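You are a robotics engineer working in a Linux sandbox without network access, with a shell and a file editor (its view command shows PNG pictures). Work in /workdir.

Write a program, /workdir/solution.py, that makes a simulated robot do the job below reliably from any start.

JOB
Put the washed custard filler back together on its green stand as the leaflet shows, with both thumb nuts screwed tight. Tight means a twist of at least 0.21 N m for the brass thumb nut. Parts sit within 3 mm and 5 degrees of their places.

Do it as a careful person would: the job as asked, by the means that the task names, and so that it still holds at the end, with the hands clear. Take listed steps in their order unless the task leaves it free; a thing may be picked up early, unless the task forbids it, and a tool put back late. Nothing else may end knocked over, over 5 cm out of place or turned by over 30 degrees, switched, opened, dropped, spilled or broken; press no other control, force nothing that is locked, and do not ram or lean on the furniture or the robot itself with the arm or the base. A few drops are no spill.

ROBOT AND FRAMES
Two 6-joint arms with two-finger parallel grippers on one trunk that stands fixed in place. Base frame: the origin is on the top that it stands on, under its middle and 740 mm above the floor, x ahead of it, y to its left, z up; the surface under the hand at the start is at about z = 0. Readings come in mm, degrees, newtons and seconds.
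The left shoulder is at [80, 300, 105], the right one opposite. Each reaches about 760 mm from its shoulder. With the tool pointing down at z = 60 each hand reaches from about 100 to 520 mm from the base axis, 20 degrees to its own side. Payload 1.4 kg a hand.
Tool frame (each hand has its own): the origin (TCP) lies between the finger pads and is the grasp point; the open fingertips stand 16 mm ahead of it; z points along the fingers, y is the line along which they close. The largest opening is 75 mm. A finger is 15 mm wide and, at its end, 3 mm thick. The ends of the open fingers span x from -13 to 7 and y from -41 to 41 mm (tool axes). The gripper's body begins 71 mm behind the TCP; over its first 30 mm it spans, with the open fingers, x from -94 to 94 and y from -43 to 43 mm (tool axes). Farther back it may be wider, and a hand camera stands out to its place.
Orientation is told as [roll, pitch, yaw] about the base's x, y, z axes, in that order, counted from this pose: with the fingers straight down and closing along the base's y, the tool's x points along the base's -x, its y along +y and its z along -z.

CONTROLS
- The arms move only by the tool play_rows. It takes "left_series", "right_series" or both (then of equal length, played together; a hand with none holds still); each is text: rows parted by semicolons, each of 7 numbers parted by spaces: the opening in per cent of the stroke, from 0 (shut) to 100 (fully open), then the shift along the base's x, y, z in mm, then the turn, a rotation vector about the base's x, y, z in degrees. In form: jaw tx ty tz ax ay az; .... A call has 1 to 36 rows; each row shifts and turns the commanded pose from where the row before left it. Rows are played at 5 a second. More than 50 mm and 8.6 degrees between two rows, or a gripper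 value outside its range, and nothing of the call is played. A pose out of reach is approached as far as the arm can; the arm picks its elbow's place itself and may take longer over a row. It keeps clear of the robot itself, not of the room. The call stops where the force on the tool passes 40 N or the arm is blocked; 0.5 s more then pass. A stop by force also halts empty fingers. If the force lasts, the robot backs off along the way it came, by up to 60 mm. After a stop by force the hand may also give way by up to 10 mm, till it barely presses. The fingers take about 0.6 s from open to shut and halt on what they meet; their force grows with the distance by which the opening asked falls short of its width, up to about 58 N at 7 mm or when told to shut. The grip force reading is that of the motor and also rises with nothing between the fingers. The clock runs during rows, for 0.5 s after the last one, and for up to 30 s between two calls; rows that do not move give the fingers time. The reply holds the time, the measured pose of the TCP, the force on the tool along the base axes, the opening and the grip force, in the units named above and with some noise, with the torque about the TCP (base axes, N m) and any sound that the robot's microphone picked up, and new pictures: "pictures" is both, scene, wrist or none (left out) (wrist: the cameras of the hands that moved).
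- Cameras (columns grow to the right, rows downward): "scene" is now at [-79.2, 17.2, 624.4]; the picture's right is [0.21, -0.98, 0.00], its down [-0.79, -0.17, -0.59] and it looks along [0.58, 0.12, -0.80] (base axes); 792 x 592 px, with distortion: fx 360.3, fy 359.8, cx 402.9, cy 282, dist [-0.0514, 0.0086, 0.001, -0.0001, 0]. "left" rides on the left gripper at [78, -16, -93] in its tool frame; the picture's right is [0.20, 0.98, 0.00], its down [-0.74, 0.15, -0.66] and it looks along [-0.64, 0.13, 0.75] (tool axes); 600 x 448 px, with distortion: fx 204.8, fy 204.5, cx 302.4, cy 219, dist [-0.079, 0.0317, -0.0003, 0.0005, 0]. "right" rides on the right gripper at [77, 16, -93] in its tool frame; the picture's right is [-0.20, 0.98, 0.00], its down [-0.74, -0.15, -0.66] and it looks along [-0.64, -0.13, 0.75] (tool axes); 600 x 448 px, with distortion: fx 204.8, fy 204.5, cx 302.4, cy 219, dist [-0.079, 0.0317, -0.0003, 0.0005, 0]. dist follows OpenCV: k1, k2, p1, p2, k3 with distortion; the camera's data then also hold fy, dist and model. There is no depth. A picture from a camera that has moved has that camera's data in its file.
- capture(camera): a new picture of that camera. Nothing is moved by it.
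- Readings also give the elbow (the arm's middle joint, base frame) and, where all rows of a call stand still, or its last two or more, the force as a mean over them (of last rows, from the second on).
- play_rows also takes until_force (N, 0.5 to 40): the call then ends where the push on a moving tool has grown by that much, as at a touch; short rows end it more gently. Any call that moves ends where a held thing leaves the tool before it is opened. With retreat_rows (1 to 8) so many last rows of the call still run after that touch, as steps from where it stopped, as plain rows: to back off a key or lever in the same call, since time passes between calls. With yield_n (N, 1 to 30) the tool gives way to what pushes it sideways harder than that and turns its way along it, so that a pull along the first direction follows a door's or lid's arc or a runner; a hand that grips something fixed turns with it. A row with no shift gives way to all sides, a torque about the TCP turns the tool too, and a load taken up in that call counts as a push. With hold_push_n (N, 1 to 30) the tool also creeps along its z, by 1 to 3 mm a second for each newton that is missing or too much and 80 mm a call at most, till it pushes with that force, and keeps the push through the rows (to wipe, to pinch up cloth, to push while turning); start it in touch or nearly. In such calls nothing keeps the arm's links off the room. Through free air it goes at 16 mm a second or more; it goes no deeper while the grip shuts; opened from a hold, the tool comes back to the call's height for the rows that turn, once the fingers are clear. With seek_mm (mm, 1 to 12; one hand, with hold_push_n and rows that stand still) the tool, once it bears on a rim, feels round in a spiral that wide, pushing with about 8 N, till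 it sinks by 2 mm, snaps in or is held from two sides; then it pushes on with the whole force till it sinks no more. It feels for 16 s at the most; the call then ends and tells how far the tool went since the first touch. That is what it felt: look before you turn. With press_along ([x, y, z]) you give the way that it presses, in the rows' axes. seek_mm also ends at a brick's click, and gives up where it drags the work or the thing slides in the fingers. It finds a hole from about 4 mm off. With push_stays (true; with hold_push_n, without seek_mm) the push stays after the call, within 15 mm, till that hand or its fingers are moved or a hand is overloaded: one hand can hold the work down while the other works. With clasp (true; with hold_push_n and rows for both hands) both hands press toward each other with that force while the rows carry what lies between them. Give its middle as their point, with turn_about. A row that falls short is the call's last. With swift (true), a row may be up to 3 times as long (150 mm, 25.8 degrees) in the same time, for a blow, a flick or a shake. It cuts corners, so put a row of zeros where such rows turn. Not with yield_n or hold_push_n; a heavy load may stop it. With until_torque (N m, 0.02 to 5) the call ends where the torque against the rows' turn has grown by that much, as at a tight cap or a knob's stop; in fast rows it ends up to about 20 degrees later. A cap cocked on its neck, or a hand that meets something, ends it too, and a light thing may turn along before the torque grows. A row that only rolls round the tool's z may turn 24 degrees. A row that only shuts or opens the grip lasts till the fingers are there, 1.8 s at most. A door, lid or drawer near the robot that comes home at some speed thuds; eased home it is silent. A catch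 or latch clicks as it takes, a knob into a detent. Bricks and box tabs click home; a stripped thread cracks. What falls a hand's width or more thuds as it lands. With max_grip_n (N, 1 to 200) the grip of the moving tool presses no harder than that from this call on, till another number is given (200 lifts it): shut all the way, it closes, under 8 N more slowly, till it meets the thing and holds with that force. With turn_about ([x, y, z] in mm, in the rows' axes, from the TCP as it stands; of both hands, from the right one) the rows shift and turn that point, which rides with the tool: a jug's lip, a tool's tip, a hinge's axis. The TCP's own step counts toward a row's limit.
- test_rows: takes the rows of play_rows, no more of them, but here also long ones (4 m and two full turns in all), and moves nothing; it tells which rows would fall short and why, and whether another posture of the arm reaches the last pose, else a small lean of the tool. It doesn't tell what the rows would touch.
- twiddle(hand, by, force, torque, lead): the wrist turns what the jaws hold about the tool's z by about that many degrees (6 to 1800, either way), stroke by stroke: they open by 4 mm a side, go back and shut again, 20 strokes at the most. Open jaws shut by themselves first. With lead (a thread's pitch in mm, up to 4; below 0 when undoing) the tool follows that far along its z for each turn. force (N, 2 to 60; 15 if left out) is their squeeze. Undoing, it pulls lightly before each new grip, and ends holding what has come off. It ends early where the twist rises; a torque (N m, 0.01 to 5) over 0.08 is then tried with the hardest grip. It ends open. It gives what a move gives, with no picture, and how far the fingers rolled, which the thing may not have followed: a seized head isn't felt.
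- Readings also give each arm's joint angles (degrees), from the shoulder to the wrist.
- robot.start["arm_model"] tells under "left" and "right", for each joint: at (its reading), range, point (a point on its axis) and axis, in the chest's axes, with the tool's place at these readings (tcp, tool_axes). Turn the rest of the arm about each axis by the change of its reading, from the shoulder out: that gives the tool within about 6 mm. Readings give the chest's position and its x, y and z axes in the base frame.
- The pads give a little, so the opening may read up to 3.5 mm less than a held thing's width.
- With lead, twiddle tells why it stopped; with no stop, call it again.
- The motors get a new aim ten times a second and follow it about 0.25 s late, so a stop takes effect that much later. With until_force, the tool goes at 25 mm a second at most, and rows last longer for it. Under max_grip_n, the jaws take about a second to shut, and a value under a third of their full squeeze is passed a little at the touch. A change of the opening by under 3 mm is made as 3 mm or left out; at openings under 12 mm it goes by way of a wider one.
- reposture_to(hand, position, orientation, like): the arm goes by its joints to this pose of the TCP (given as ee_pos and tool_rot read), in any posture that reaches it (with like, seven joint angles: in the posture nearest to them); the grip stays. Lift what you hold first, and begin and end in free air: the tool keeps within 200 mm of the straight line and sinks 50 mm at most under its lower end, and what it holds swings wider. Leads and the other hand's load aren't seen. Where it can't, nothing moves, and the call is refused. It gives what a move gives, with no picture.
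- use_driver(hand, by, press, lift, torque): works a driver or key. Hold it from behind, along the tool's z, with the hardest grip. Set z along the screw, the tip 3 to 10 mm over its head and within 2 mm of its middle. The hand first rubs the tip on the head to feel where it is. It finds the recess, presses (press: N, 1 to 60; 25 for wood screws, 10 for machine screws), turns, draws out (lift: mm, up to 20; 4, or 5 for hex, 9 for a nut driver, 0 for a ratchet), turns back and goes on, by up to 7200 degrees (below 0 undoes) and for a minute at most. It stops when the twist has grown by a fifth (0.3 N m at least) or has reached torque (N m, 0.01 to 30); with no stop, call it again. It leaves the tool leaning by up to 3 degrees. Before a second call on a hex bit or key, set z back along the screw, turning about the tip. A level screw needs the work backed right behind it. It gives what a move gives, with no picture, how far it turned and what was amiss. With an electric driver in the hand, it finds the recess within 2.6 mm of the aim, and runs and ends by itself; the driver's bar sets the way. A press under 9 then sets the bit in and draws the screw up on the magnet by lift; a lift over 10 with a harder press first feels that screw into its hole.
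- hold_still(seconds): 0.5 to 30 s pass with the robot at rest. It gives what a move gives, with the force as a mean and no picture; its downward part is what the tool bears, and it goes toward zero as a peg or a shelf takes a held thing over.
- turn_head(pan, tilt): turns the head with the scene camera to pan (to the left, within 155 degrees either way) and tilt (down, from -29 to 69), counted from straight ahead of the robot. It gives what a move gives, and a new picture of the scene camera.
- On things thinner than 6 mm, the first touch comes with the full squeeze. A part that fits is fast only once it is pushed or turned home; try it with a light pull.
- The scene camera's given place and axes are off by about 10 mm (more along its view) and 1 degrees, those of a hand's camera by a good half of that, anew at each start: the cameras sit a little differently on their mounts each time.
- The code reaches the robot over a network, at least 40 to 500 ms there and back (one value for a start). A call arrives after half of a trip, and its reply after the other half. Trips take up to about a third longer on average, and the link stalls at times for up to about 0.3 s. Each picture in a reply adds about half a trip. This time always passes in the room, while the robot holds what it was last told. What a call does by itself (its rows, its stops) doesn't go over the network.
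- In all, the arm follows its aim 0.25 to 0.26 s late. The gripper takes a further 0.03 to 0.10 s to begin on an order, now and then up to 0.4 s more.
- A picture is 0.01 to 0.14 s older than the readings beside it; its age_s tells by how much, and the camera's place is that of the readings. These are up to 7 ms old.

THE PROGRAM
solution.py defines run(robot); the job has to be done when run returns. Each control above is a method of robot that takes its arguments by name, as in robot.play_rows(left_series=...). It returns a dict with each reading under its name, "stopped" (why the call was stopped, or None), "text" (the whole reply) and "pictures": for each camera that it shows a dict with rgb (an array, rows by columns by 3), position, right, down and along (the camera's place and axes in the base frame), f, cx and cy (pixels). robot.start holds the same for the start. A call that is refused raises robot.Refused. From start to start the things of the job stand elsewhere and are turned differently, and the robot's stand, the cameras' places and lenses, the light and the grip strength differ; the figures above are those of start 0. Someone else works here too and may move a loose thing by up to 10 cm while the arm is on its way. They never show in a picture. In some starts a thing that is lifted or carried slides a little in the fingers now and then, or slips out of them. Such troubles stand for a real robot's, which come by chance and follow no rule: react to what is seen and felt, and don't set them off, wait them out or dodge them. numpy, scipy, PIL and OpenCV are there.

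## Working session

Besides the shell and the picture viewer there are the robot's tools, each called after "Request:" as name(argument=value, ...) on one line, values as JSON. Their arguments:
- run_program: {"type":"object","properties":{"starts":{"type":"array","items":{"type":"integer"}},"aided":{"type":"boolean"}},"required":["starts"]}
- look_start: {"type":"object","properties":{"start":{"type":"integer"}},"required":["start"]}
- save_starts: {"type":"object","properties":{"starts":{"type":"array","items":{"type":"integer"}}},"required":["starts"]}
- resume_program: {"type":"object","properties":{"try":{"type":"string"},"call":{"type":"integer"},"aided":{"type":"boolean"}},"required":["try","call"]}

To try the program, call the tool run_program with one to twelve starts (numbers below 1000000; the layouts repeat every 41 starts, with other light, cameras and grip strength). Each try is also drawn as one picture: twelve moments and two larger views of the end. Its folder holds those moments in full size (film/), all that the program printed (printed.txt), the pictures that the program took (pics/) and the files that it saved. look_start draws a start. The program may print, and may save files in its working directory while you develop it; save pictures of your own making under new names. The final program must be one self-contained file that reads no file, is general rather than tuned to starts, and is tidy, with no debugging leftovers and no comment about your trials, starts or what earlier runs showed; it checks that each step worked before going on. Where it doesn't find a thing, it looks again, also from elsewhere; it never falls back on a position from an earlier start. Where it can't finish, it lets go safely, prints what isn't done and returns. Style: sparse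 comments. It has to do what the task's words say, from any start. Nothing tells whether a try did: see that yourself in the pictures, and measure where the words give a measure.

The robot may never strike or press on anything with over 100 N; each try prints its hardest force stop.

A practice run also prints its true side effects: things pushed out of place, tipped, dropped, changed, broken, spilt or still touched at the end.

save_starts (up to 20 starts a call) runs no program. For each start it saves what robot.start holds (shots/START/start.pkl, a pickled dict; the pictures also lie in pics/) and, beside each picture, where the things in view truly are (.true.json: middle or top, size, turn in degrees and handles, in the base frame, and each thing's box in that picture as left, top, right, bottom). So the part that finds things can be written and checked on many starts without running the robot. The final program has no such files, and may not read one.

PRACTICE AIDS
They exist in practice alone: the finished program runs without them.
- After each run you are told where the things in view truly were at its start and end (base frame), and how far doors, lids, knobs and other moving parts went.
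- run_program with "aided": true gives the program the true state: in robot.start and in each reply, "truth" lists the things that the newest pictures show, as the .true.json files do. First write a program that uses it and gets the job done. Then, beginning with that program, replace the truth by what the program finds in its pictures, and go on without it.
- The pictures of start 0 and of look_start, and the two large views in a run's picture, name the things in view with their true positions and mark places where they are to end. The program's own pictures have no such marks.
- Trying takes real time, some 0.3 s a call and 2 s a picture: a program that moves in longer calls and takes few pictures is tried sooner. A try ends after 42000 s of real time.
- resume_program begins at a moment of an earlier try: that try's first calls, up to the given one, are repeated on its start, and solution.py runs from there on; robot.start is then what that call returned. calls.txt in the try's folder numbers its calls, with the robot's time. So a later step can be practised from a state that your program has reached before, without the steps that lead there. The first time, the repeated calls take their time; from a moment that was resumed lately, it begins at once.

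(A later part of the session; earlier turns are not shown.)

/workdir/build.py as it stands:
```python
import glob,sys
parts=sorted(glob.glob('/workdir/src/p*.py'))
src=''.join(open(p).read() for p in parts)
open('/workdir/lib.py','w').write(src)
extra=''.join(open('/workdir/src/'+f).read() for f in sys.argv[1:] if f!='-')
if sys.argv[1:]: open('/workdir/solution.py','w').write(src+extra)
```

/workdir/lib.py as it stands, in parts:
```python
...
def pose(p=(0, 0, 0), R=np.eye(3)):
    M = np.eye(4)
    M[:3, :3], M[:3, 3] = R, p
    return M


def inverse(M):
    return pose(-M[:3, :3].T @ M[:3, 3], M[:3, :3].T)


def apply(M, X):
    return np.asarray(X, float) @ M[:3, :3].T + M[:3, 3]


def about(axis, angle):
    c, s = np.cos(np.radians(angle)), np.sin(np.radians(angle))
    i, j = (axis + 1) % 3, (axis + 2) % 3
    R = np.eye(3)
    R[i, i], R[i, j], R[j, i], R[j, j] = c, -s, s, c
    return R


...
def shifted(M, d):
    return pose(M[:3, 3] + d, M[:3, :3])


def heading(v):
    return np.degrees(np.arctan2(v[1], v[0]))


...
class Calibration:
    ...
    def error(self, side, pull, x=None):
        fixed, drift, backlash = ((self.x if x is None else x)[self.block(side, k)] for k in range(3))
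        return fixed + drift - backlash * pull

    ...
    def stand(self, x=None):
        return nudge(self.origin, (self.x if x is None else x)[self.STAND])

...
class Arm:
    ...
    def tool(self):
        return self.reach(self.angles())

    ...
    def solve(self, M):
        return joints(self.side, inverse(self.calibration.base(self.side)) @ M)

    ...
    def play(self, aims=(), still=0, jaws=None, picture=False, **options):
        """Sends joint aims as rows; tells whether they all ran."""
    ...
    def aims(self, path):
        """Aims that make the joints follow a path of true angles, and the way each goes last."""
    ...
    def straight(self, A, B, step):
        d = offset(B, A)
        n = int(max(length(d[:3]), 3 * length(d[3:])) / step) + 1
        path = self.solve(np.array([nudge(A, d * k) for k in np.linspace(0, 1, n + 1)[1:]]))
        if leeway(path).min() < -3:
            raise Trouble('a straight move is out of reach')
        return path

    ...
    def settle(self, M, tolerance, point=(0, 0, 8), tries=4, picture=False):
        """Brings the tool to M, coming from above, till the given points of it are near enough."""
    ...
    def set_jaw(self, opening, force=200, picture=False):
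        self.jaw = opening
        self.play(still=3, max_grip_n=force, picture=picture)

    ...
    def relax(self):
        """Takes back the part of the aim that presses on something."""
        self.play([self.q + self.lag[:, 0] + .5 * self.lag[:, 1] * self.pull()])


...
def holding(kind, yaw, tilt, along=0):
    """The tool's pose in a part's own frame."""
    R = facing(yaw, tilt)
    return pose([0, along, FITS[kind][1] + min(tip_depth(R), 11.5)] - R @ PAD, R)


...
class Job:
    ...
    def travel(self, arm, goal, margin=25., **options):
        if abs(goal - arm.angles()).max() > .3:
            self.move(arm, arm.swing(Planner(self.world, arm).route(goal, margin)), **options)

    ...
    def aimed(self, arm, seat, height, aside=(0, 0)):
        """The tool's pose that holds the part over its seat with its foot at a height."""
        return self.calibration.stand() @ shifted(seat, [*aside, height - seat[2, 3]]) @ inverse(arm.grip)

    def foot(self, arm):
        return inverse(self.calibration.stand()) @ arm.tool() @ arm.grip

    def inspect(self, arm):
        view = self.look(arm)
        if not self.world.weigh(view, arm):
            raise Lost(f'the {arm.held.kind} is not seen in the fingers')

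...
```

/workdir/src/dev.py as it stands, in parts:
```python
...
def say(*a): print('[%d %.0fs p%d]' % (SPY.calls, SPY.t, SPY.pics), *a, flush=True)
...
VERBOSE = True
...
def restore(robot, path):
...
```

```bash
cd /workdir && cat > src/x1.py <<'E'
def run(robot):
    global VERBOSE
    job = restore(robot, '/workdir/runs/015_start0/ck_held.pkl'); VERBOSE = False; w = job.world; cal = job.calibration
    arm = job.arms[0]; seat = pose([0, -76, 48], about(2, heading(job.foot(arm)[:3, 0])))
    def rep(tag, pic=True):
        if pic: job.inspect(arm)
        F = job.foot(arm); say(tag, F[:3, 3], np.degrees(F[:2, 2]).round(1), arm.force, arm.moment[2])
    arm.taken = arm.grip = shifted(arm.grip, [1.2, 0, -1.8]); rep('start'); arm.taken = arm.grip
    job.travel(arm, arm.solve(job.aimed(arm, seat, 96)), picture=True); rep('over')
    arm.settle(job.aimed(arm, seat, 74), .4, apply(arm.grip, [0, 0, 0])); rep('hover', False)
    arm.play(arm.aims(arm.straight(arm.tool(), job.aimed(arm, seat, 55), 1.5))[0], 1); rep(55, False)
    if job.foot(arm)[2, 3] > 60:
        arm.play(still=20, hold_push_n=16, press_along=[0, 0, -1]); rep('push', False); arm.relax()
    z = job.foot(arm)[2, 3]; out = []
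    for a in np.arange(2, 50, 2.):
        q = arm.solve(job.aimed(arm, seat @ pose(R=about(2, a)), z)); ways = np.sign(q - arm.solve(job.aimed(arm, seat @ pose(R=about(2, a - 1)), z)))
        arm.play([q - cal.error(1, ways) + arm.lag[:, 0] + arm.lag[:, 1] * ways], 1); out.append((round(heading(job.foot(arm)[:3, 0]) - heading(seat[:3, 0])), float(arm.moment[2])))
    print(out); rep('end', False); arm.relax(); arm.set_jaw(44)
E
python build.py dev.py x1.py && python -c "import solution"
```

```text
(no output)
```

Request:
resume_program(try="015_start0", call=58)

```text
start 0: the program ran to its end; ended at 278 s after 35 calls; force stops 0; side effects: filler gasket is still touched; filler base is still touched; picture: runs/020_start0/film.png
truly, at the start (base frame, mm): custard filler stand middle [315.0, 50.0, 84.0], turned -90.0 degrees; white nozzle middle [408.0, 368.0, 26.0], turned 17.0 degrees; white nozzle middle [209.0, 99.0, 26.0], turned -172.0 degrees; white nozzle middle [131.0, 104.0, 26.0], turned -152.0 degrees; blue gasket middle [255.0, -260.0, 18.0], turned -90.0 degrees; red valve middle [245.0, 420.0, 42.0], turned -90.0 degrees; red valve middle [245.0, 350.0, 42.0], turned -90.0 degrees; red valve middle [245.0, 280.0, 42.0], turned -90.0 degrees; amber barrel middle [355.0, 473.0, 31.0], turned 30.0 degrees; amber barrel middle [208.0, 32.0, 31.0], turned 175.0 degrees; amber barrel middle [167.0, 487.0, 31.0], turned -76.0 degrees; clamp plate middle [345.0, -260.0, 19.0], turned -90.0 degrees; wooden push bar middle [460.0, -266.0, 21.0], turned 52.0 degrees; black piston middle [490.0, -60.0, 44.0], turned -4.0 degrees; black piston middle [452.0, 250.0, 44.0], turned -57.0 degrees; black piston middle [461.0,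 91.0, 44.0], turned 20.0 degrees
truly, at the end (base frame, mm): custard filler stand middle [315.0, 50.0, 84.0], turned -90.0 degrees; white nozzle middle [315.0, 126.0, 74.0], turned -59.0 degrees; white nozzle middle [209.0, 99.0, 26.0], turned -172.0 degrees; white nozzle middle [315.0, -26.0, 74.0], turned -78.0 degrees; blue gasket middle [315.0, 51.0, 82.0], turned -90.0 degrees; red valve middle [245.0, 420.0, 42.0], turned -90.0 degrees; red valve middle [245.0, 280.0, 42.0], turned -90.0 degrees; amber barrel middle [355.0, 473.0, 31.0], turned 30.0 degrees; amber barrel middle [208.0, 32.0, 31.0], turned 175.0 degrees; amber barrel middle [167.0, 487.0, 31.0], turned -76.0 degrees; clamp plate middle [345.0, -260.0, 19.0], turned -90.0 degrees; wooden push bar middle [460.0, -266.0, 22.0], turned 52.0 degrees; black piston middle [490.0, -60.0, 44.0], turned -4.0 degrees; black piston middle [452.0, 250.0, 44.0], turned -57.0 degrees; black piston middle [461.0, 91.0, 44.0], turned 20.0 degrees; brass thumb nut middle [181.0, -77.0, 9.0], turned 34.0 degrees
[59 223s p26] start [ -2.59   1.89 116.06] [0.1 0.7] [-2.8  3.2 -1.6] -0.02
[60 226s p27] over [ -1.54 -77.34  97.9 ] [-0.3  0. ] [-2.3  5.  -3. ] -0.07
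[64 238s p27] hover [  1.4  -73.16  73.87] [-0.1 -0.4] [ 4.  -2.8  0.7] -0.02
[65 241s p27] 55 [  1.61 -75.65  69.95] [-1.2  1.2] [ 3.5 -0.9  7.5] 0.11
[66 246s p27] push [  1.21 -79.85  59.26] [-2.2  4.1] [ 1.   2.2 14. ] 0.15
[(2, -0.13), (3, -0.21), (5, -0.23), (7, -0.24), (9, -0.16), (11, -0.23), (13, -0.22), (15, -0.18), (17, -0.04), (19, -0.12), (21, -0.15), (22, -0.25), (24, -0.35), (25, -0.35), (27, -0.32), (29, -0.34), (32, -0.25), (34, -0.25), (36, -0.22), (38, -0.2), (40, -0.19), (42, -0.19), (43, -0.32), (45, -0.33)]
[91 275s p27] end [  4.39 -78.02  51.28] [-3.1  2.7] [-0.1 -0.2 11.9] -0.33
```

```bash
cd /workdir
cat > src/x1.py <<'E'
def run(robot):
    global VERBOSE
    job = restore(robot, '/workdir/runs/011_start0/ck_n1.pkl'); VERBOSE = False; w = job.world; cal = job.calibration
    arm = job.arms[0]; part = [p for p in w.parts if p.kind == 'nozzle' and p.seat is not None][0]
    seat = pose([0, 76, 48], part.seat[:3, :3]); M = cal.stand() @ seat
    grip = inverse(holding('nozzle', heading((inverse(M) @ arm.tool())[:3, 2]), 10)); grip = shifted(grip, [0, 0, 1.5])
    arm.settle(M @ inverse(grip), .6); arm.play(still=6, jaws=[0] * 6, max_grip_n=40)
    arm.held, arm.grip, part.arm, part.seat = part, inverse(arm.tool()) @ M, arm, None
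    arm.play(arm.aims(arm.straight(arm.tool(), job.aimed(arm, seat, 54), 2))[0], 1)
    for sign, rng in ((1, np.arange(2, 62, 2.)),):
        out = []
        for a in rng:
            q = arm.solve(job.aimed(arm, seat @ pose(R=about(2, a)), 54)); ways = np.sign(q - arm.solve(job.aimed(arm, seat @ pose(R=about(2, a - sign)), 54)))
            arm.play([q - cal.error(1, ways) + arm.lag[:, 0] + arm.lag[:, 1] * ways]); F = job.foot(arm)
            out.append('%d:%.2f/%.0f' % (heading((inverse(seat) @ F)[:3, 0]), arm.moment[2], F[2, 3]))
        print(*out)
    arm.relax(); arm.set_jaw(44)
E
python build.py dev.py x1.py && python -c "import solution"
```

```text
(no output)
```

```bash
cd /workdir && wc -l src/*.py && cat src/x1.py && cat src/dev.py
```

```text
   89 src/dev.py
  123 src/p1_geo.py
  192 src/p2_shapes.py
  229 src/p3_vision.py
  236 src/p4_rig.py
  212 src/p5_world.py
  173 src/p6_plan.py
  192 src/p7_job.py
   17 src/x1.py
   45 src/x2.py
 1508 total
def run(robot):
    global VERBOSE
    job = restore(robot, '/workdir/runs/011_start0/ck_n1.pkl'); VERBOSE = False; w = job.world; cal = job.calibration
    arm = job.arms[0]; part = [p for p in w.parts if p.kind == 'nozzle' and p.seat is not None][0]
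    seat = pose([0, 76, 48], part.seat[:3, :3]); M = cal.stand() @ seat
    grip = inverse(holding('nozzle', heading((inverse(M) @ arm.tool())[:3, 2]), 10)); grip = shifted(grip, [0, 0, 1.5])
    arm.settle(M @ inverse(grip), .6); arm.play(still=6, jaws=[0] * 6, max_grip_n=40)
    arm.held, arm.grip, part.arm, part.seat = part, inverse(arm.tool()) @ M, arm, None
    arm.play(arm.aims(arm.straight(arm.tool(), job.aimed(arm, seat, 54), 2))[0], 1)
    for sign, rng in ((1, np.arange(2, 62, 2.)),):
        out = []
        for a in rng:
            q = arm.solve(job.aimed(arm, seat @ pose(R=about(2, a)), 54)); ways = np.sign(q - arm.solve(job.aimed(arm, seat @ pose(R=about(2, a - sign)), 54)))
            arm.play([q - cal.error(1, ways) + arm.lag[:, 0] + arm.lag[:, 1] * ways]); F = job.foot(arm)
            out.append('%d:%.2f/%.0f' % (heading((inverse(seat) @ F)[:3, 0]), arm.moment[2], F[2, 3]))
        print(*out)
    arm.relax(); arm.set_jaw(44)


# ---- dev hooks
import pickle, time, os, sys
np.set_printoptions(precision=2, suppress=True, linewidth=190)
REC = []
def draw(view, items, scale=1.5):
    im = cv2.resize(np.uint8(view.image[..., ::-1].clip(0, 255)), None, fx=scale, fy=scale, interpolation=cv2.INTER_CUBIC)
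    for shape, M, col in items:
        for u in (view.project(visible_edges(view, shape, M)[0]) + .5) * scale - .5:
            if 0 <= u[0] < im.shape[1] - 1 and 0 <= u[1] < im.shape[0] - 1: im[int(round(u[1])), int(round(u[0]))] = col
    return im
class Spy:
    def __init__(s, robot, calls=0): s.r, s.start, s.Refused, s.calls, s.t, s.pics = robot, robot.start, robot.Refused, calls, 0, 0
    def __getattr__(s, name):
        if name.startswith('_'): raise AttributeError(name)
        def call(**kw):
            r = getattr(s.r, name)(**kw); s.calls += 1; s.t = r.get('time_s', s.t); s.pics += bool(r.get('pictures'))
            if r.get('stopped') or any('reach' in k or 'sound' in k or 'heard' in k for k in r): say('!!', name, r.get('stopped'), {k: str(v)[:100] for k, v in r.items() if 'reach' in k or 'sound' in k or 'heard' in k})
            return r
        return call
SPY = None
def say(*a): print('[%d %.0fs p%d]' % (SPY.calls, SPY.t, SPY.pics), *a, flush=True)
def keep(tag, view, **more):
    d = dict(tag=tag, image=np.uint8(view.image.clip(0, 255).round()), raw=view.raw, pose=view.pose, focal=view.focal, middle=view.middle, lens=view.lens, call=SPY.calls, **more)
    d.pop('image'); os.makedirs('v', exist_ok=True); pickle.dump(d, open('v/%03d_%s.pkl' % (SPY.pics, tag), 'wb'))
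def snap(tag, view, items):
    os.makedirs('o', exist_ok=True); cv2.imwrite('o/%03d_%s.jpg' % (SPY.pics, tag), draw(view, items), [1, 93])
_vi = View.__init__
def vi(s, picture, *a): _vi(s, picture, *a); s.raw = np.asarray(picture['rgb'])
View.__init__ = vi
_g = World.gauge
def g(s, view):
    before = inverse(view.eye(s.calibration.x)) @ s.calibration.stand(); ok = _g(s, view); M = s.calibration.stand()
    if VERBOSE or not ok: say('gauge', ok, np.array(quality([view], STAND, M)), 'jump', offset(view.pose @ before, M), 'stand', M[:2, 3], round(heading(M[:3, 0]), 2))
    snap('stand', view, [(STAND, M, (0, 255, 255))]); return ok
World.gauge = g
_r = World.refine
def r(s, view, part, sigma):
    before = part.pose; ok = _r(s, view, part, sigma)
    if sigma != 6 and (VERBOSE or not ok): say('refine', part.kind, ok, np.array(quality([view], part.shape, part.pose)), 'at', part.pose[:3, 3], 'lean %.1f' % lean(part.pose), 'jump', offset(part.pose, before))
    if sigma != 6: snap(part.kind, view, [(part.shape, part.pose, (0, 255, 255))]); keep(part.kind, view, M=part.pose)
    return ok
World.refine = r
_s = Arm.settle
def st(s, M, *a, **k):
    n = SPY.calls; ok = _s(s, M, *a, **k)
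    if VERBOSE: say('settle', ok, SPY.calls - n, offset(s.tool(), M))
    return ok
Arm.settle = st
_w = World.weigh
def wg(s, view, arm):
    g0 = arm.grip; ok = _w(s, view, arm); M = view.pose @ inverse(s.calibration.mount(arm.side)) @ arm.grip; F = inverse(s.calibration.stand()) @ M
    if VERBOSE or not ok: say('weigh', arm.held.kind, ok, np.array(quality([view], arm.held.shape, M)), 'jump', offset(arm.grip, g0), 'foot', F[:3, 3], 'up', np.degrees(F[:2, 2]))
    snap('held', view, [(arm.held.shape, M, (0, 255, 255))]); keep('held_' + arm.held.kind, view, M=M, tool=M @ inverse(arm.grip), opening=arm.opening, side=arm.side); return ok
World.weigh = wg
_p = Arm.play
def pl(s, aims=(), still=0, **k):
    ok = _p(s, aims, still, **k)
    if VERBOSE and (s.held or 'max_grip_n' in k):
        F = inverse(s.calibration.stand()) @ s.tool() @ s.grip if s.held else s.tool()
        say('   play', s.name[0], 'foot' if s.held else 'tool', F[:3, 3], np.degrees(F[:2, 2]).round(1), 'yaw %.1f' % heading(F[:3, 0]), 'pull', ((s.aim - s.q - s.lag[:, 0]) / s.lag[:, 1]).round(1), 'F', s.force, 'op', s.opening, s.reply[s.name + '_grasp_force'])
    return ok
Arm.play = pl
_pm = plan_move
def plan_move(world, arm, part, places, rise):
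    t = time.process_time(); r = _pm(world, arm, part, places, rise)
    if VERBOSE: say('plan', arm.name, part.kind, part.pose[:2, 3].round(), 'cost %.0f' % r[0], '' if r[1] is None else (arm.solve(r[1]).round(), arm.solve(r[2] @ inverse(part.pose) @ r[1]).round(), 'tilt %.0f' % (180 - lean(r[1]))), '%.1fs' % (time.process_time() - t))
    return r
VERBOSE = True
def inventory(w): say('parts', [(p.kind, *p.pose[:3, 3].round().astype(int).tolist(), round(float(p.match), 1)) for p in w.parts], 'missing', w.missing(), list(w.fixtures))
def checkpoint(job, tag):
    w = job.world
    d = dict(calls=SPY.calls, pics=SPY.pics, cal=job.calibration.__dict__, has=w.has_stand, bound=w.bound, start=job.robot.start,
             parts=[{k: (v.name if k == 'arm' and v else v) for k, v in p.__dict__.items() if k != 'shape'} for p in w.parts], fixtures={k: v[1] for k, v in w.fixtures.items()},
             arms=[{k: v for k, v in a.__dict__.items() if k not in ('robot', 'calibration', 'held', 'reply')} for a in job.arms])
    pickle.dump(d, open('ck_%s.pkl' % tag, 'wb')); say('checkpoint', tag)
def restore(robot, path):
    global SPY
    d = pickle.load(open(path, 'rb')); SPY = Spy(robot, d['calls']); SPY.pics = d['pics']; SPY.start = d['start']; job = Job(SPY); w = job.world
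    job.calibration.__dict__.update(d['cal']); w.has_stand, w.bound = d['has'], d['bound']; w.fixtures = {k: (SHAPES[k], M) for k, M in d['fixtures'].items()}
    for a, e in zip(job.arms, d['arms']): a.__dict__.update(e); a.reply = {}
    for e in d['parts']:
        p = Part(e['kind'], e['pose']); p.__dict__.update(e); w.parts.append(p)
        if p.arm: p.arm = [a for a in job.arms if a.name == p.arm][0]; p.arm.held = p
    return job
def fresh(robot):
    global SPY
    SPY = Spy(robot); return Job(SPY)
```

```bash
cd /workdir && cat src/p1_geo.py src/p2_shapes.py
```

```text
"""Puts the custard filler together on its stand.

Parts are found by fitting their outlines to the pictures. The stand doubles as the gauge by
which the errors of arms and cameras are learned. Units are mm and degrees throughout.
"""
from functools import lru_cache
from itertools import product

import cv2
import numpy as np
from scipy.spatial import ConvexHull
from scipy.spatial.transform import Rotation

RNG = np.random.default_rng(0)
UP = np.array([0., 0., 1.])


# ---------------------------------------------------------------- poses

def pose(p=(0, 0, 0), R=np.eye(3)):
    M = np.eye(4)
    M[:3, :3], M[:3, 3] = R, p
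    return M


def inverse(M):
    return pose(-M[:3, :3].T @ M[:3, 3], M[:3, :3].T)


def apply(M, X):
    return np.asarray(X, float) @ M[:3, :3].T + M[:3, 3]


def about(axis, angle):
    c, s = np.cos(np.radians(angle)), np.sin(np.radians(angle))
    i, j = (axis + 1) % 3, (axis + 2) % 3
    R = np.eye(3)
    R[i, i], R[i, j], R[j, i], R[j, j] = c, -s, s, c
    return R


def turn(vector):
    return Rotation.from_rotvec(vector, degrees=True).as_matrix()


def nudge(M, d):
    """M shifted by d[:3] and turned by d[3:] about its own origin, in the outer axes."""
    return pose(M[:3, 3] + d[:3], turn(d[3:]) @ M[:3, :3])


def offset(A, B):
    """The d for which nudge(B, d) is A."""
    spin = Rotation.from_matrix(A[:3, :3] @ B[:3, :3].T).as_rotvec(degrees=True)
    return np.r_[A[:3, 3] - B[:3, 3], spin]


def shifted(M, d):
    return pose(M[:3, 3] + d, M[:3, :3])


def heading(v):
    return np.degrees(np.arctan2(v[1], v[0]))


def lean(M):
    return np.degrees(np.arccos(np.clip(M[2, 2], -1, 1)))


def length(v):
    return np.linalg.norm(v, axis=-1)


def spread(*sigmas):
    return np.diag(np.square(np.array(sigmas, float)))


# ---------------------------------------------------------------- kinematics

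SIDES = {'left': 1, 'right': -1}
FLIP = np.diag([-1., 1., -1.])
TCP = np.array([-44, 0, -166.3])
FOREARM = np.array([245., 0., 60.])
Q_MIN = np.array([-143., -80., 24., -80., 8., -112.])
Q_MAX = np.array([168., 112., 168., 84., 172., 112.])


def links(side, q):
    """Poses of upper arm, forearm, wrist and tool."""
    R = about(2, -side * q[0])
    upper = pose([60, 300 * side, 105] + 20 * R[:, 0], R @ about(1, q[1]))
    fore = pose(apply(upper, 264 * UP), R @ about(1, q[1] + q[2] - 90))
    wrist = pose(apply(fore, FOREARM), R @ about(1, q[1] + q[2] + q[3] - 180))
    R = wrist[:3, :3] @ about(0, side * (q[4] - 90)) @ about(2, side * q[5])
    return upper, fore, wrist, pose(apply(wrist, -74 * UP) + R @ TCP, R @ FLIP)


def forward(side, q):
    return links(side, q)[3]


def joints(side, M):
    """Joint angles for tool poses (..., 4, 4); NaN beyond the arm's length."""
    R = M[..., :3, :3] @ FLIP
    w = M[..., :3, 3] - R @ TCP - [60, 300 * side, 105]
    swing = np.arctan2(w[..., 1], w[..., 0])
    c, s = np.cos(swing)[..., None], np.sin(swing)[..., None]
    outward, across = c * R[..., 0, :] + s * R[..., 1, :], c * R[..., 1, :] - s * R[..., 0, :]
    pitch = np.arctan2(outward[..., 2], R[..., 2, 2])
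    x = np.hypot(w[..., 0], w[..., 1]) - 20 + 74 * np.sin(pitch)
    z = w[..., 2] + 74 * np.cos(pitch)
    fore = length(FOREARM)
    k = (x * x + z * z - 264 ** 2 - fore ** 2) / (2 * 264 * fore)
    bend = np.arccos(np.where(abs(k) < 1, k, np.nan))
    shoulder = np.arctan2(x, z) - np.arctan2(fore * np.sin(bend), 264 + fore * np.cos(bend))
    elbow = bend + np.arctan2(FOREARM[2], FOREARM[0])
    return np.degrees(np.stack([
        -side * swing, shoulder, elbow, pitch + np.pi - shoulder - elbow,
        np.pi / 2 - side * np.arcsin(np.clip(across[..., 2], -1, 1)),
        side * np.arctan2(across[..., 0], across[..., 1])], -1))


def leeway(q):
    return np.nan_to_num(np.minimum(q - Q_MIN, Q_MAX - q).min(-1), nan=-90)


# ---------------------------------------------------------------- shapes

def ring(r, z, y=0):
    a = np.linspace(0, 2 * np.pi, int(np.clip(2 * r, 10, 32)), endpoint=False)
    return np.c_[r * np.cos(a), y + r * np.sin(a), z + 0 * a, -np.sin(a), np.cos(a), 0 * a]


def line(a, b, step=7):
    a, d = np.array(a, float), np.subtract(b, a)
    n = int(np.clip(length(d) / step, 1, 40))
    return np.c_[a + np.outer((np.arange(n) + .5) / n, d), np.tile(d / length(d), (n, 1))]


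def border(half_x, half_y, z, corner=3):
    x, y = half_x - corner, half_y - corner
    return [line([s * half_x, -y, z], [s * half_x, y, z]) for s in (-1, 1)] + \
           [line([-x, s * half_y, z], [x, s * half_y, z], 4) for s in (-1, 1)]


def box(xs, ys, zs):
    return np.array(list(product(xs, ys, zs)), float)


def turned(profile, y=0):
    return [(*a, *b, y) for a, b in zip(profile, profile[1:]) if b[1] > a[1]]


def skin(corners, step):
    """Points spread over the convex hull of the corners."""
    points = []
    for a, b, c in corners[ConvexHull(corners).simplices]:
        n = int(length(np.array([a - b, b - c, c - a])).max() / step * 2) + 1
        i, j = np.triu_indices(n + 1)
        points.append(a + np.outer(i, b - a) / n + np.outer(n - j, c - a) / n)
    points = np.vstack(points)
    first = np.unique(np.round(points / step), axis=0, return_index=True)[1]
    return np.vstack([corners, points[first]])


class Shape:
    """Upright cones (r0, z0, r1, z1, y) and convex hulls, with the edges that a camera sees."""

    def __init__(self, cones=(), hulls=(), edges=(), colour=None, painted=None, clear=False, step=8):
        self.cones = np.array(cones, float).reshape(-1, 5)
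        self.planes = [np.unique(ConvexHull(h).equations.round(6), axis=0) for h in hulls]
        self.edges = np.vstack([np.zeros((0, 6)), *edges])
        self.colour, self.painted, self.clear = colour, painted or self, clear
        rims = [np.vstack([ring(r0, z0, y), ring(r1, z1, y)])[:, :3] for r0, z0, r1, z1, y in cones]
        self.pieces, self.step = [*rims, *hulls], step
        self.corners = np.vstack(self.pieces)
        self.low, self.high = self.corners.min(0), self.corners.max(0)
        self.centre, self.radius = (self.low + self.high) / 2, length(self.high - self.low) / 2
        self.probes = RNG.uniform(self.low - 9, self.high + 9, (260, 3))

    @lru_cache(maxsize=None)
    def surface(self):
        return np.vstack([skin(piece, self.step) for piece in self.pieces])

    def gap(self, X):
        gaps = [(X @ p[:, :3].T + p[:, 3]).max(1) for p in self.planes]
        for r0, z0, r1, z1, y in self.cones:
            out = np.hypot(X[:, 0], X[:, 1] - y) - np.interp(X[:, 2], (z0, z1), (r0, r1))
            over = np.maximum(z0 - X[:, 2], X[:, 2] - z1)
            gaps.append(np.where((out > 0) & (over > 0), np.hypot(out, over), np.maximum(out, over)))
        return np.min(gaps, 0)

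    def hides(self, X, eye, margin=-.15):
        D = eye - X + 1e-7
        hit = np.zeros(len(X), bool)
        for p in self.planes:
            rate = D @ p[:, :3].T
            t = (margin - X @ p[:, :3].T - p[:, 3]) / rate
            hit |= np.where(rate < 0, t, 0).max(1).clip(0) < np.where(rate > 0, t, 1).min(1).clip(None, 1)
        if len(self.cones):
            r0, z0, r1, z1, y = self.cones.T[:, :, None]
            ends = (z0 - margin - X[:, 2]) / D[:, 2], (z1 + margin - X[:, 2]) / D[:, 2]
            near, far = np.minimum(*ends).clip(0), np.maximum(*ends).clip(None, 1)
            slope, x, y = (r1 - r0) / (z1 - z0), X[:, 0], X[:, 1] - y
            r, dr = r0 + margin + slope * (X[:, 2] - z0), slope * D[:, 2]
            a, b = D[:, 0] ** 2 + D[:, 1] ** 2 - dr ** 2, x * D[:, 0] + y * D[:, 1] - r * dr
            t = np.array([near, far, np.clip(-b / a.clip(1e-9), near, far)])
            hit |= ((near < far) & (((a * t + 2 * b) * t).min(0) + x * x + y * y < r * r)).any(0)
        return hit

    def outline(self, eye):
        """Points and directions of the edges and silhouettes that can be seen from eye."""
        curves = [self.edges]
        for r0, z0, r1, z1, y in self.cones:
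            e = eye - [0, y, 0]
            c = (r0 + (r1 - r0) * (e[2] - z0) / (z1 - z0)) / np.hypot(*e[:2])
            if abs(c) < .9 and z1 - z0 > 3:
                for a in np.arctan2(e[1], e[0]) + np.arccos(c) * np.array([-1, 1]):
                    d = np.array([np.cos(a), np.sin(a), 0])
                    curves.append(line(d * r0 + [0, y, z0], d * r1 + [0, y, z1], 3))
        curves = np.vstack(curves)
        return curves if self.clear else curves[~self.hides(curves[:, :3], eye)]


def lathe(profile, rings=(), **more):
    return Shape(turned(profile), edges=[ring(*p) for p in rings], **more)


def strip(half_x, half_y, height, holes, colour, corner=3):
    edges = [edge for z in (0, height) for edge in border(half_x, half_y, z, corner) + [ring(r, z, y) for r, y in holes]]
    return Shape(hulls=[box((-half_x, half_x), (-half_y, half_y), (0, height))], edges=edges, colour=colour)


STATIONS, STUDS = (-76, 0, 76), (-122, 122)
SHELF, STUD_TOP = 80, 168
FOOT = box((-55, 55), (-140, 140), (0, 8))
STAND = Shape(
    [c for y in STUDS for c in turned([(9, 8), (9, 66), (4, 66), (4, 167), (3, STUD_TOP)], y)],
    [FOOT, box((-27, 27), (-136, 136), (66, SHELF))],
    border(55, 140, 0, 14) + border(55, 140, 8, 14) + border(27, 136, 66) + border(27, 136, SHELF)
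    + [ring(11.5, SHELF, y) for y in STATIONS] + [ring(3, STUD_TOP, y) for y in STUDS],
    'green', Shape(hulls=[FOOT]))
STUD_HOLES = [(4.4, y) for y in STUDS]
PISTON_HEAD = [(14, 0), (16, 4), (16, 13), (6, 13), (6, 33.4), (21, 33.4), (21, 42.5)]
SHAPES = {
    'gasket': strip(26, 136, 4, [(11.9, y) for y in STATIONS] + STUD_HOLES, 'blue'),
    'plate': strip(26, 136, 6, [(16.5, y) for y in STATIONS] + STUD_HOLES, 'steel'),
    'bar': strip(14, 100, 18, [(4.8, y) for y in STATIONS], 'walnut', 8),
    'nozzle': lathe([(6, 0), (11.5, 16), (11.5, 36), (16, 36), (16, 48), (14.3, 51)],
                    [(6, 0), (16, 36), (14.3, 51), (14.3, 51), (5.9, 51), (5.9, 51), (5.9, 51)], colour='white'),
    'valve': lathe([(2, 0), (3.7, 3), (3.7, 22), (9, 22), (9, 35)], [(2, 0), (9, 22), (9, 35)], colour='red'),
    'barrel': lathe([(21.5, 0), (21.5, 62)], [(21.5, 0), (21.5, 62), (17.8, 62)], colour='amber'),
    'nut': lathe([(8.8, 0), (8.8, 5), (14, 5), (14, 17)], [(8.8, 0), (14, 5), (14, 17), (4.2, 17), (4.2, 17)],
                 colour='brass'),
    'piston': lathe(PISTON_HEAD + [(8, 42.5), (8, 69.5), (4.2, 69.5), (4.2, 84), (2.2, 87)],
                    [(14, 0), (16, 13), (21, 33.4), (21, 42.5), (8, 42.5), (8, 69.5)],
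                    colour='black', painted=lathe(PISTON_HEAD)),
    'rack': strip(55.5, 100, 46, [], 'beech'),
}

# Each row: which finger (0 is the body), then both ends of an edge of the right gripper.
GRIPPER_EDGES = np.array([
    (-1, 8.3, -1.0, 9.7, 8.2, -4.3, -8.7), (-1, 7.7, -5.2, -12.4, 6.7, -23.5, -53.1),
    (-1, -7.7, 0.8, 10.5, -51.1, -2.1, -36.6), (-1, 3.7, -0.1, 15.1, -4.7, -0.1, 14.9),
    (1, 1.5, 0, 14.4, -12.6, 0.1, 4.6), (1, -17.4, 0.2, -1.7, -50.1, 2.5, -36.6),
    (1, 8.3, 2.5, 9.4, 7.9, 6.6, -12.6), (1, 6.9, 8.1, -15.5, 3.6, 27.3, -54.3),
    (1, 6.3, 25.2, -55.8, 6.4, 25.2, -62.3), (-1, 6.6, -22.5, -57, 7.3, -21.7, -70.4),
    (0, -10.2, 4.1, -66.7, -12.2, 27.8, -66.2), (0, -7.2, -41.4, -82.9, -7.2, -41.5, -86.9),
    (0, -8.1, 36, -81.4, -9.8, 36.4, -84.9)])
# Sections of a finger: z, its x range, its thickness.
FINGER = [(15.5, (-6, 6), 2.5), (9, (-10, 8.3), 3), (-11, (-26, 8.3), 7), (-55, (-68, 8), 27), (-72, (-90, 8), 27)]
PAD = np.array([0., 0., 9.])
MOUNTS = {1: pose([76.5, -16.4, -94.4], turn([-34.36, -27.94, 74.7])),
          -1: pose([77.9, 15.8, -94.0], turn([-29.5, -36.23, 96.82]))}


@lru_cache(maxsize=None)
def fingers(opening):
    sections = [[box(xs, (s * opening / 2, s * (opening / 2 + thick)), [z]) for z, xs, thick in FINGER]
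                for s in (-1, 1)]
    return Shape(hulls=[np.vstack(part) for f in sections for part in (f[:3], f[2:])], step=7)


@lru_cache(maxsize=None)
def palm(side):
    barrel = np.vstack([ring(30, -90)[::3, :3], ring(30, -190)[::3, :3]]) - [44, 0, 0]
    return Shape(hulls=[box((-94, 8), (-43, 43), (-90, -66)), barrel], step=10)


@lru_cache(maxsize=None)
def camera(side):
    body = apply(MOUNTS[side], box((-15, 15), (-15, 15), (-28, 2)))
    return Shape(hulls=[body, np.vstack([body[0::2] / 2 + body.mean(0) / 2, box([-16], (-8, 8), (-150, -100))])])


def gripper_edges(side, opening):
    shift = np.outer(GRIPPER_EDGES[:, 0], [0, opening / 2, 0])
    ends = [(GRIPPER_EDGES[:, k:k + 3] + shift) * [1, -side, 1] for k in (1, 4)]
    return Shape(hulls=[np.vstack(ends)], edges=[line(a, b, 2.5) for a, b in zip(*ends)], clear=True)


LINKS = [Shape(hulls=[box((-34, 34), (-36, 36), (-30, 230)), box((-42, 42), (-48, 48), (190, 305))], step=22),
         Shape(hulls=[box((-35, 75), (-45, 45), (-35, 98)), box((60, 275), (-32, 32), (28, 92))], step=22),
         Shape(hulls=[box((-36, 36), (-36, 36), (-105, 30))], step=16)]
PEDESTAL = Shape([(44, 0, 44, 130, 0)], [box((-38, 38), (-102, 102), (0, 12))])
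MAST = Shape([(46, 0, 46, 25, 0)], [np.vstack([box((-25, 25), (-25, 25), [0]), box((-130, -60), (-30, 30), [560])])])
RAILS = [box((-125, 100), (y - 10, y + 10), (0, 16)) for y in (-38, 38)]
SHAPES['rails'] = Shape(hulls=RAILS, colour='beech', edges=[
    line([-125, y, 16], [100, y, 16]) for y in (-48, -28, 28, 48)] + [
    line([x, y - 9, 16], [x, y + 9, 16], 3) for x in (-125, 100) for y in (-38, 38)])
SHAPES['leaflet'] = Shape(
    hulls=[np.vstack([box((0, 190), (-212, 212), [0]), box((152, 162), (-212, 212), [264])])], clear=True,
    edges=[line([x, -208, z], [x, 208, z]) for x, z in ((0, 0), (152, 264))]
    + [line([0, y, 0], [152, y, 264]) for y in (-212, 212)])
WALL = Shape(hulls=[box((-500, 500), (0, 60), (0, 700))])
DOT = Shape(hulls=[box((-1, 1), (-1, 1), (-1, 1))])
```

```bash
cd /workdir && cat src/p4_rig.py
```

```text
# ---------------------------------------------------------------- calibration

class Calibration:
    """Kalman filter over each arm's joint offsets, their drift, backlash, camera mount and base, over the
    scene camera's mount, and over the stand's pose."""

    SCENE, STAND = slice(60, 66), slice(66, 72)
    DRIFT = np.array([.04, .12, .12, .12, .06, .06])

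    def __init__(self):
        arm = [1.2, 1.2, 1.2, 3, 3, 3, *self.DRIFT, .06, .03, .03, .03, .04, .04,
               5, 3.5, 5.5, .5, .5, .5, 8, 8, 5, .8, .8, .1]
        self.P = spread(*arm, *arm, 10, 10, 15, 1.2, 1.2, 1.2, 40, 40, .1, .03, .03, 8)
        self.x = np.zeros(72)
        for side in SIDES.values():
            self.x[self.block(side, 2)] = .2, .06, .06, .06, .1, .1
        self.origin = pose()

    @staticmethod
    def block(side, k):
        start = 15 * (1 - side) + 6 * k
        return slice(start, start + 6)

    def error(self, side, pull, x=None):
        fixed, drift, backlash = ((self.x if x is None else x)[self.block(side, k)] for k in range(3))
        return fixed + drift - backlash * pull

    def mount(self, side, x=None):
        return nudge(MOUNTS[side], (self.x if x is None else x)[self.block(side, 3)])

    def base(self, side, x=None):
        foot = pose([60, 300 * side, 0])
        return nudge(foot, (self.x if x is None else x)[self.block(side, 4)]) @ inverse(foot)

    def stand(self, x=None):
        return nudge(self.origin, (self.x if x is None else x)[self.STAND])

    def moved(self, side, degrees):
        keep, block = np.exp(-degrees / 60), self.block(side, 1)
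        self.x[block] *= keep
        self.P[block] *= keep
        self.P[:, block] *= keep
        self.P[block, block] += spread(*self.DRIFT) * (1 - keep ** 2)

    def loosen(self, shift, spin):
        self.P[self.STAND, self.STAND] += spread(shift, shift, 0, 0, 0, spin)

    def linearise(self, model, x):
        M = model(x)
        return M, np.transpose([offset(model(x + .01 * e), M) / .01 for e in np.eye(len(x))])

    def measure(self, view, shape, eye, thing, least=.45):
        """Fits the shape, whose pose is thing(x), in a view from eye(x), and learns from it."""
        view.pose = eye(self.x)

        def model(x):
            return view.pose @ inverse(eye(x)) @ thing(x)

        expected, H = self.linearise(model, self.x)
        floor = spread(.1, .1, .1, .04, .04, .04)
        cov = H @ self.P @ H.T + floor
        wide = np.trace(cov[:3, :3]) > 3 ** 2
        for effort in (1, 3) if wide else (0, 1):
            M = search([view], shape, expected, cov * (1.5 if wide else 9), 900 * effort, 6) if effort else expected
            M, known = fit([view], shape, M, expected, 9 * cov, (4, 3, 2, 2) if effort else (3, 2, 2))
            edge, _, share = quality([view], shape, M)
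            miss = offset(M, expected)
            if edge > least and share > .12 and miss @ np.linalg.solve(9 * cov, miss) < 12:
                break
        else:
            return False
        noise = np.linalg.inv(known + np.linalg.inv(9 * cov)) + floor
        x = self.x
        for _ in range(3 if wide else 1):
            predicted, H = self.linearise(model, x) if x is not self.x else (expected, H)
            gain = self.P @ H.T @ np.linalg.inv(H @ self.P @ H.T + noise)
            x = self.x + gain @ (offset(M, predicted) + H @ (x - self.x))
        self.x, self.P = x, self.P - gain @ H @ self.P
        self.P = (self.P + self.P.T) / 2
        view.pose = eye(self.x)
        return True


# ---------------------------------------------------------------- arms

class Trouble(Exception):
    pass


class Arm:
    """Moves in joint space and feeds forward the sag and friction that it learns per joint."""

    SLACK = np.array([.35, 1.05, 1.25, .9, .65, .85])

    def __init__(self, robot, name, calibration):
        self.robot, self.name, self.side, self.calibration = robot, name, SIDES[name], calibration
        self.lag = np.c_[np.zeros(6), self.SLACK]
        self.lag_cov = np.array([spread(.6, .2 * slack) for slack in self.SLACK])
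        self.jaw, self.held, self.grip, self.taken = 75., None, None, None
        self.read(robot.start)
        self.aim = self.q.copy()

    def read(self, reply):
        self.reply = reply
        R = Rotation.from_euler('xyz', reply[self.name + '_tool_rot'], degrees=True).as_matrix()
        self.q = joints(self.side, pose(reply[self.name + '_ee_pos'], R @ FLIP))
        self.opening = reply[self.name + '_opening']
        self.force = np.array(reply[self.name + '_ft_force'])
        self.moment = np.array(reply[self.name + '_moment'])

    def pull(self):
        return np.clip((self.aim - self.q - self.lag[:, 0]) / self.lag[:, 1], -1, 1)

    def angles(self):
        return self.q + self.calibration.error(self.side, self.pull())

    def tool(self):
        return self.reach(self.angles())

    def reach(self, q):
        return self.calibration.base(self.side) @ forward(self.side, q)

    def solve(self, M):
        return joints(self.side, inverse(self.calibration.base(self.side)) @ M)

    def hand(self, M, opening):
        return [(fingers(round(opening)), M), (palm(self.side), M), (camera(self.side), M)]

    def bodies(self, q=None, opening=None):
        *frames, M = self.calibration.base(self.side) @ links(self.side, self.angles() if q is None else q)
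        return self.hand(M, self.opening if opening is None else opening) + list(zip(LINKS, frames))

    def play(self, aims=(), still=0, jaws=None, picture=False, **options):
        """Sends joint aims as rows; tells whether they all ran."""
        rows, before, start = [], self.aim, self.q
        aims = [*aims, *[aims[-1] if len(aims) else self.aim] * still]
        for aim, jaw in zip(aims, [self.jaw] * len(aims) if jaws is None else jaws):
            d = offset(forward(self.side, aim), forward(self.side, before))
            n = int(max(length(d[:3]) / 44, length(d[3:]) / 7.8)) + 1
            between = [forward(self.side, q) for q in np.linspace(before, aim, n + 1)]
            rows += [np.r_[jaw / .75, offset(b, a)] for a, b in zip(between, between[1:])]
            before, self.jaw = aim, jaw
        self.aim, ran = before, True
        while rows and ran:
            text = ';'.join(' '.join(f'{v:.4f}' for v in row) for row in rows[:36])
            rows = rows[36:]
            self.read(self.robot.play_rows(**{self.name + '_series': text}, **options,
                                           pictures='wrist' if picture and not rows else 'none'))
            ran = not self.reply['stopped'] and not any('out of reach' in key for key in self.reply)
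        if not ran:
            self.aim = self.q.copy()
        self.calibration.moved(self.side, abs(self.q - start).max())
        self.lag_cov[:, 0, 0] += min(abs(self.q - start).max() / 60, .5) ** 2 * np.array([.1, 1, 1, .6, .3, .1])
        return ran

    def aims(self, path):
        """Aims that make the joints follow a path of true angles, and the way each goes last."""
        path = np.asarray(path)
        steps = np.diff(np.vstack([self.angles(), path]), axis=0)
        ways = np.sign(steps) * (abs(steps) > .012)
        for k in range(1, len(ways)):
            ways[k] = np.where(ways[k], ways[k], ways[k - 1])
        return path - self.calibration.error(self.side, ways) + self.lag[:, 0] + self.lag[:, 1] * ways, ways[-1]

    def follow(self, path, still=1, **options):
        """Follows a path through free air and learns from where the joints come to rest."""
        aims, ways = self.aims(path)
        travel = abs(np.diff(np.vstack([self.angles(), path]), axis=0)).sum(0)
        if not self.play(aims, still, **options):
            return False
        for j in np.flatnonzero((travel > .5) & (ways != 0)):
            h, P = np.array([1, ways[j]]), self.lag_cov[j]
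            gain = P @ h / (h @ P @ h + .13 ** 2)
            self.lag[j] += gain * (self.aim[j] - self.q[j] - h @ self.lag[j])
            self.lag_cov[j] = P - np.outer(gain, h @ P) + spread(.04, .02)
        self.lag[:, 1] = self.lag[:, 1].clip(.4 * self.SLACK, 2 * self.SLACK)
        return True

    def straight(self, A, B, step):
        d = offset(B, A)
        n = int(max(length(d[:3]), 3 * length(d[3:])) / step) + 1
        path = self.solve(np.array([nudge(A, d * k) for k in np.linspace(0, 1, n + 1)[1:]]))
        if leeway(path).min() < -3:
            raise Trouble('a straight move is out of reach')
        return path

    def swing(self, stops):
        """A path through joint-space stops that starts and ends gently."""
        stops = np.array(stops)
        cost = [max(*abs(b - a) / 6, length(offset(forward(self.side, b), forward(self.side, a))[:3]) / 32, 1e-3)
                for a, b in zip(stops, stops[1:])]
        along = np.r_[0, np.cumsum(cost)]
        t = np.linspace(0, 1, int(1.3 * along[-1]) + 4)[1:]
        t = (.35 * t + .65 * t * t * (3 - 2 * t)) * along[-1]
        return np.transpose([np.interp(t, along, column) for column in stops.T])

    def run_up(self, M):
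        """Joint angles from which every joint comes onto M the way that it goes on downwards."""
        goal = self.solve(M)
        down = self.solve(shifted(M, -5 * UP)) - goal
        return goal - np.where(abs(down) > .05, np.sign(down), 1) * np.maximum(abs(down), .7), goal

    def settle(self, M, tolerance, point=(0, 0, 8), tries=4, picture=False):
        """Brings the tool to M, coming from above, till the given points of it are near enough."""
        point = np.atleast_2d(point)
        for _ in range(tries):
            start, goal = self.run_up(M)
            if not leeway(goal) > -3:
                raise Trouble('a place is out of reach')
            back = np.linspace(self.angles(), start, int(abs(start - self.angles()).max() / 1.5) + 3)[1:]
            self.follow([*back, *np.linspace(start, goal, 6)], picture=picture)
            miss = apply(self.tool(), point) - apply(M, point)
            if length(miss[:, :2]).max() < tolerance and abs(miss[:, 2]).max() < 1 + tolerance:
                return True
        return False

    def set_jaw(self, opening, force=200, picture=False):
        self.jaw = opening
        self.play(still=3, max_grip_n=force, picture=picture)

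    def picture(self):
        if self.name not in self.reply.get('pictures', {}):
            self.play(still=1, picture=True)
        return self.reply['pictures'][self.name]

    def eye(self):
        """The camera's present pose as a function of the calibration."""
        q, pull, known = self.q, self.pull(), self.calibration
        side = self.side
        return lambda x: known.base(side, x) @ forward(side, q + known.error(side, pull, x)) @ known.mount(side, x)

    def relax(self):
        """Takes back the part of the aim that presses on something."""
        self.play([self.q + self.lag[:, 0] + .5 * self.lag[:, 1] * self.pull()])
```

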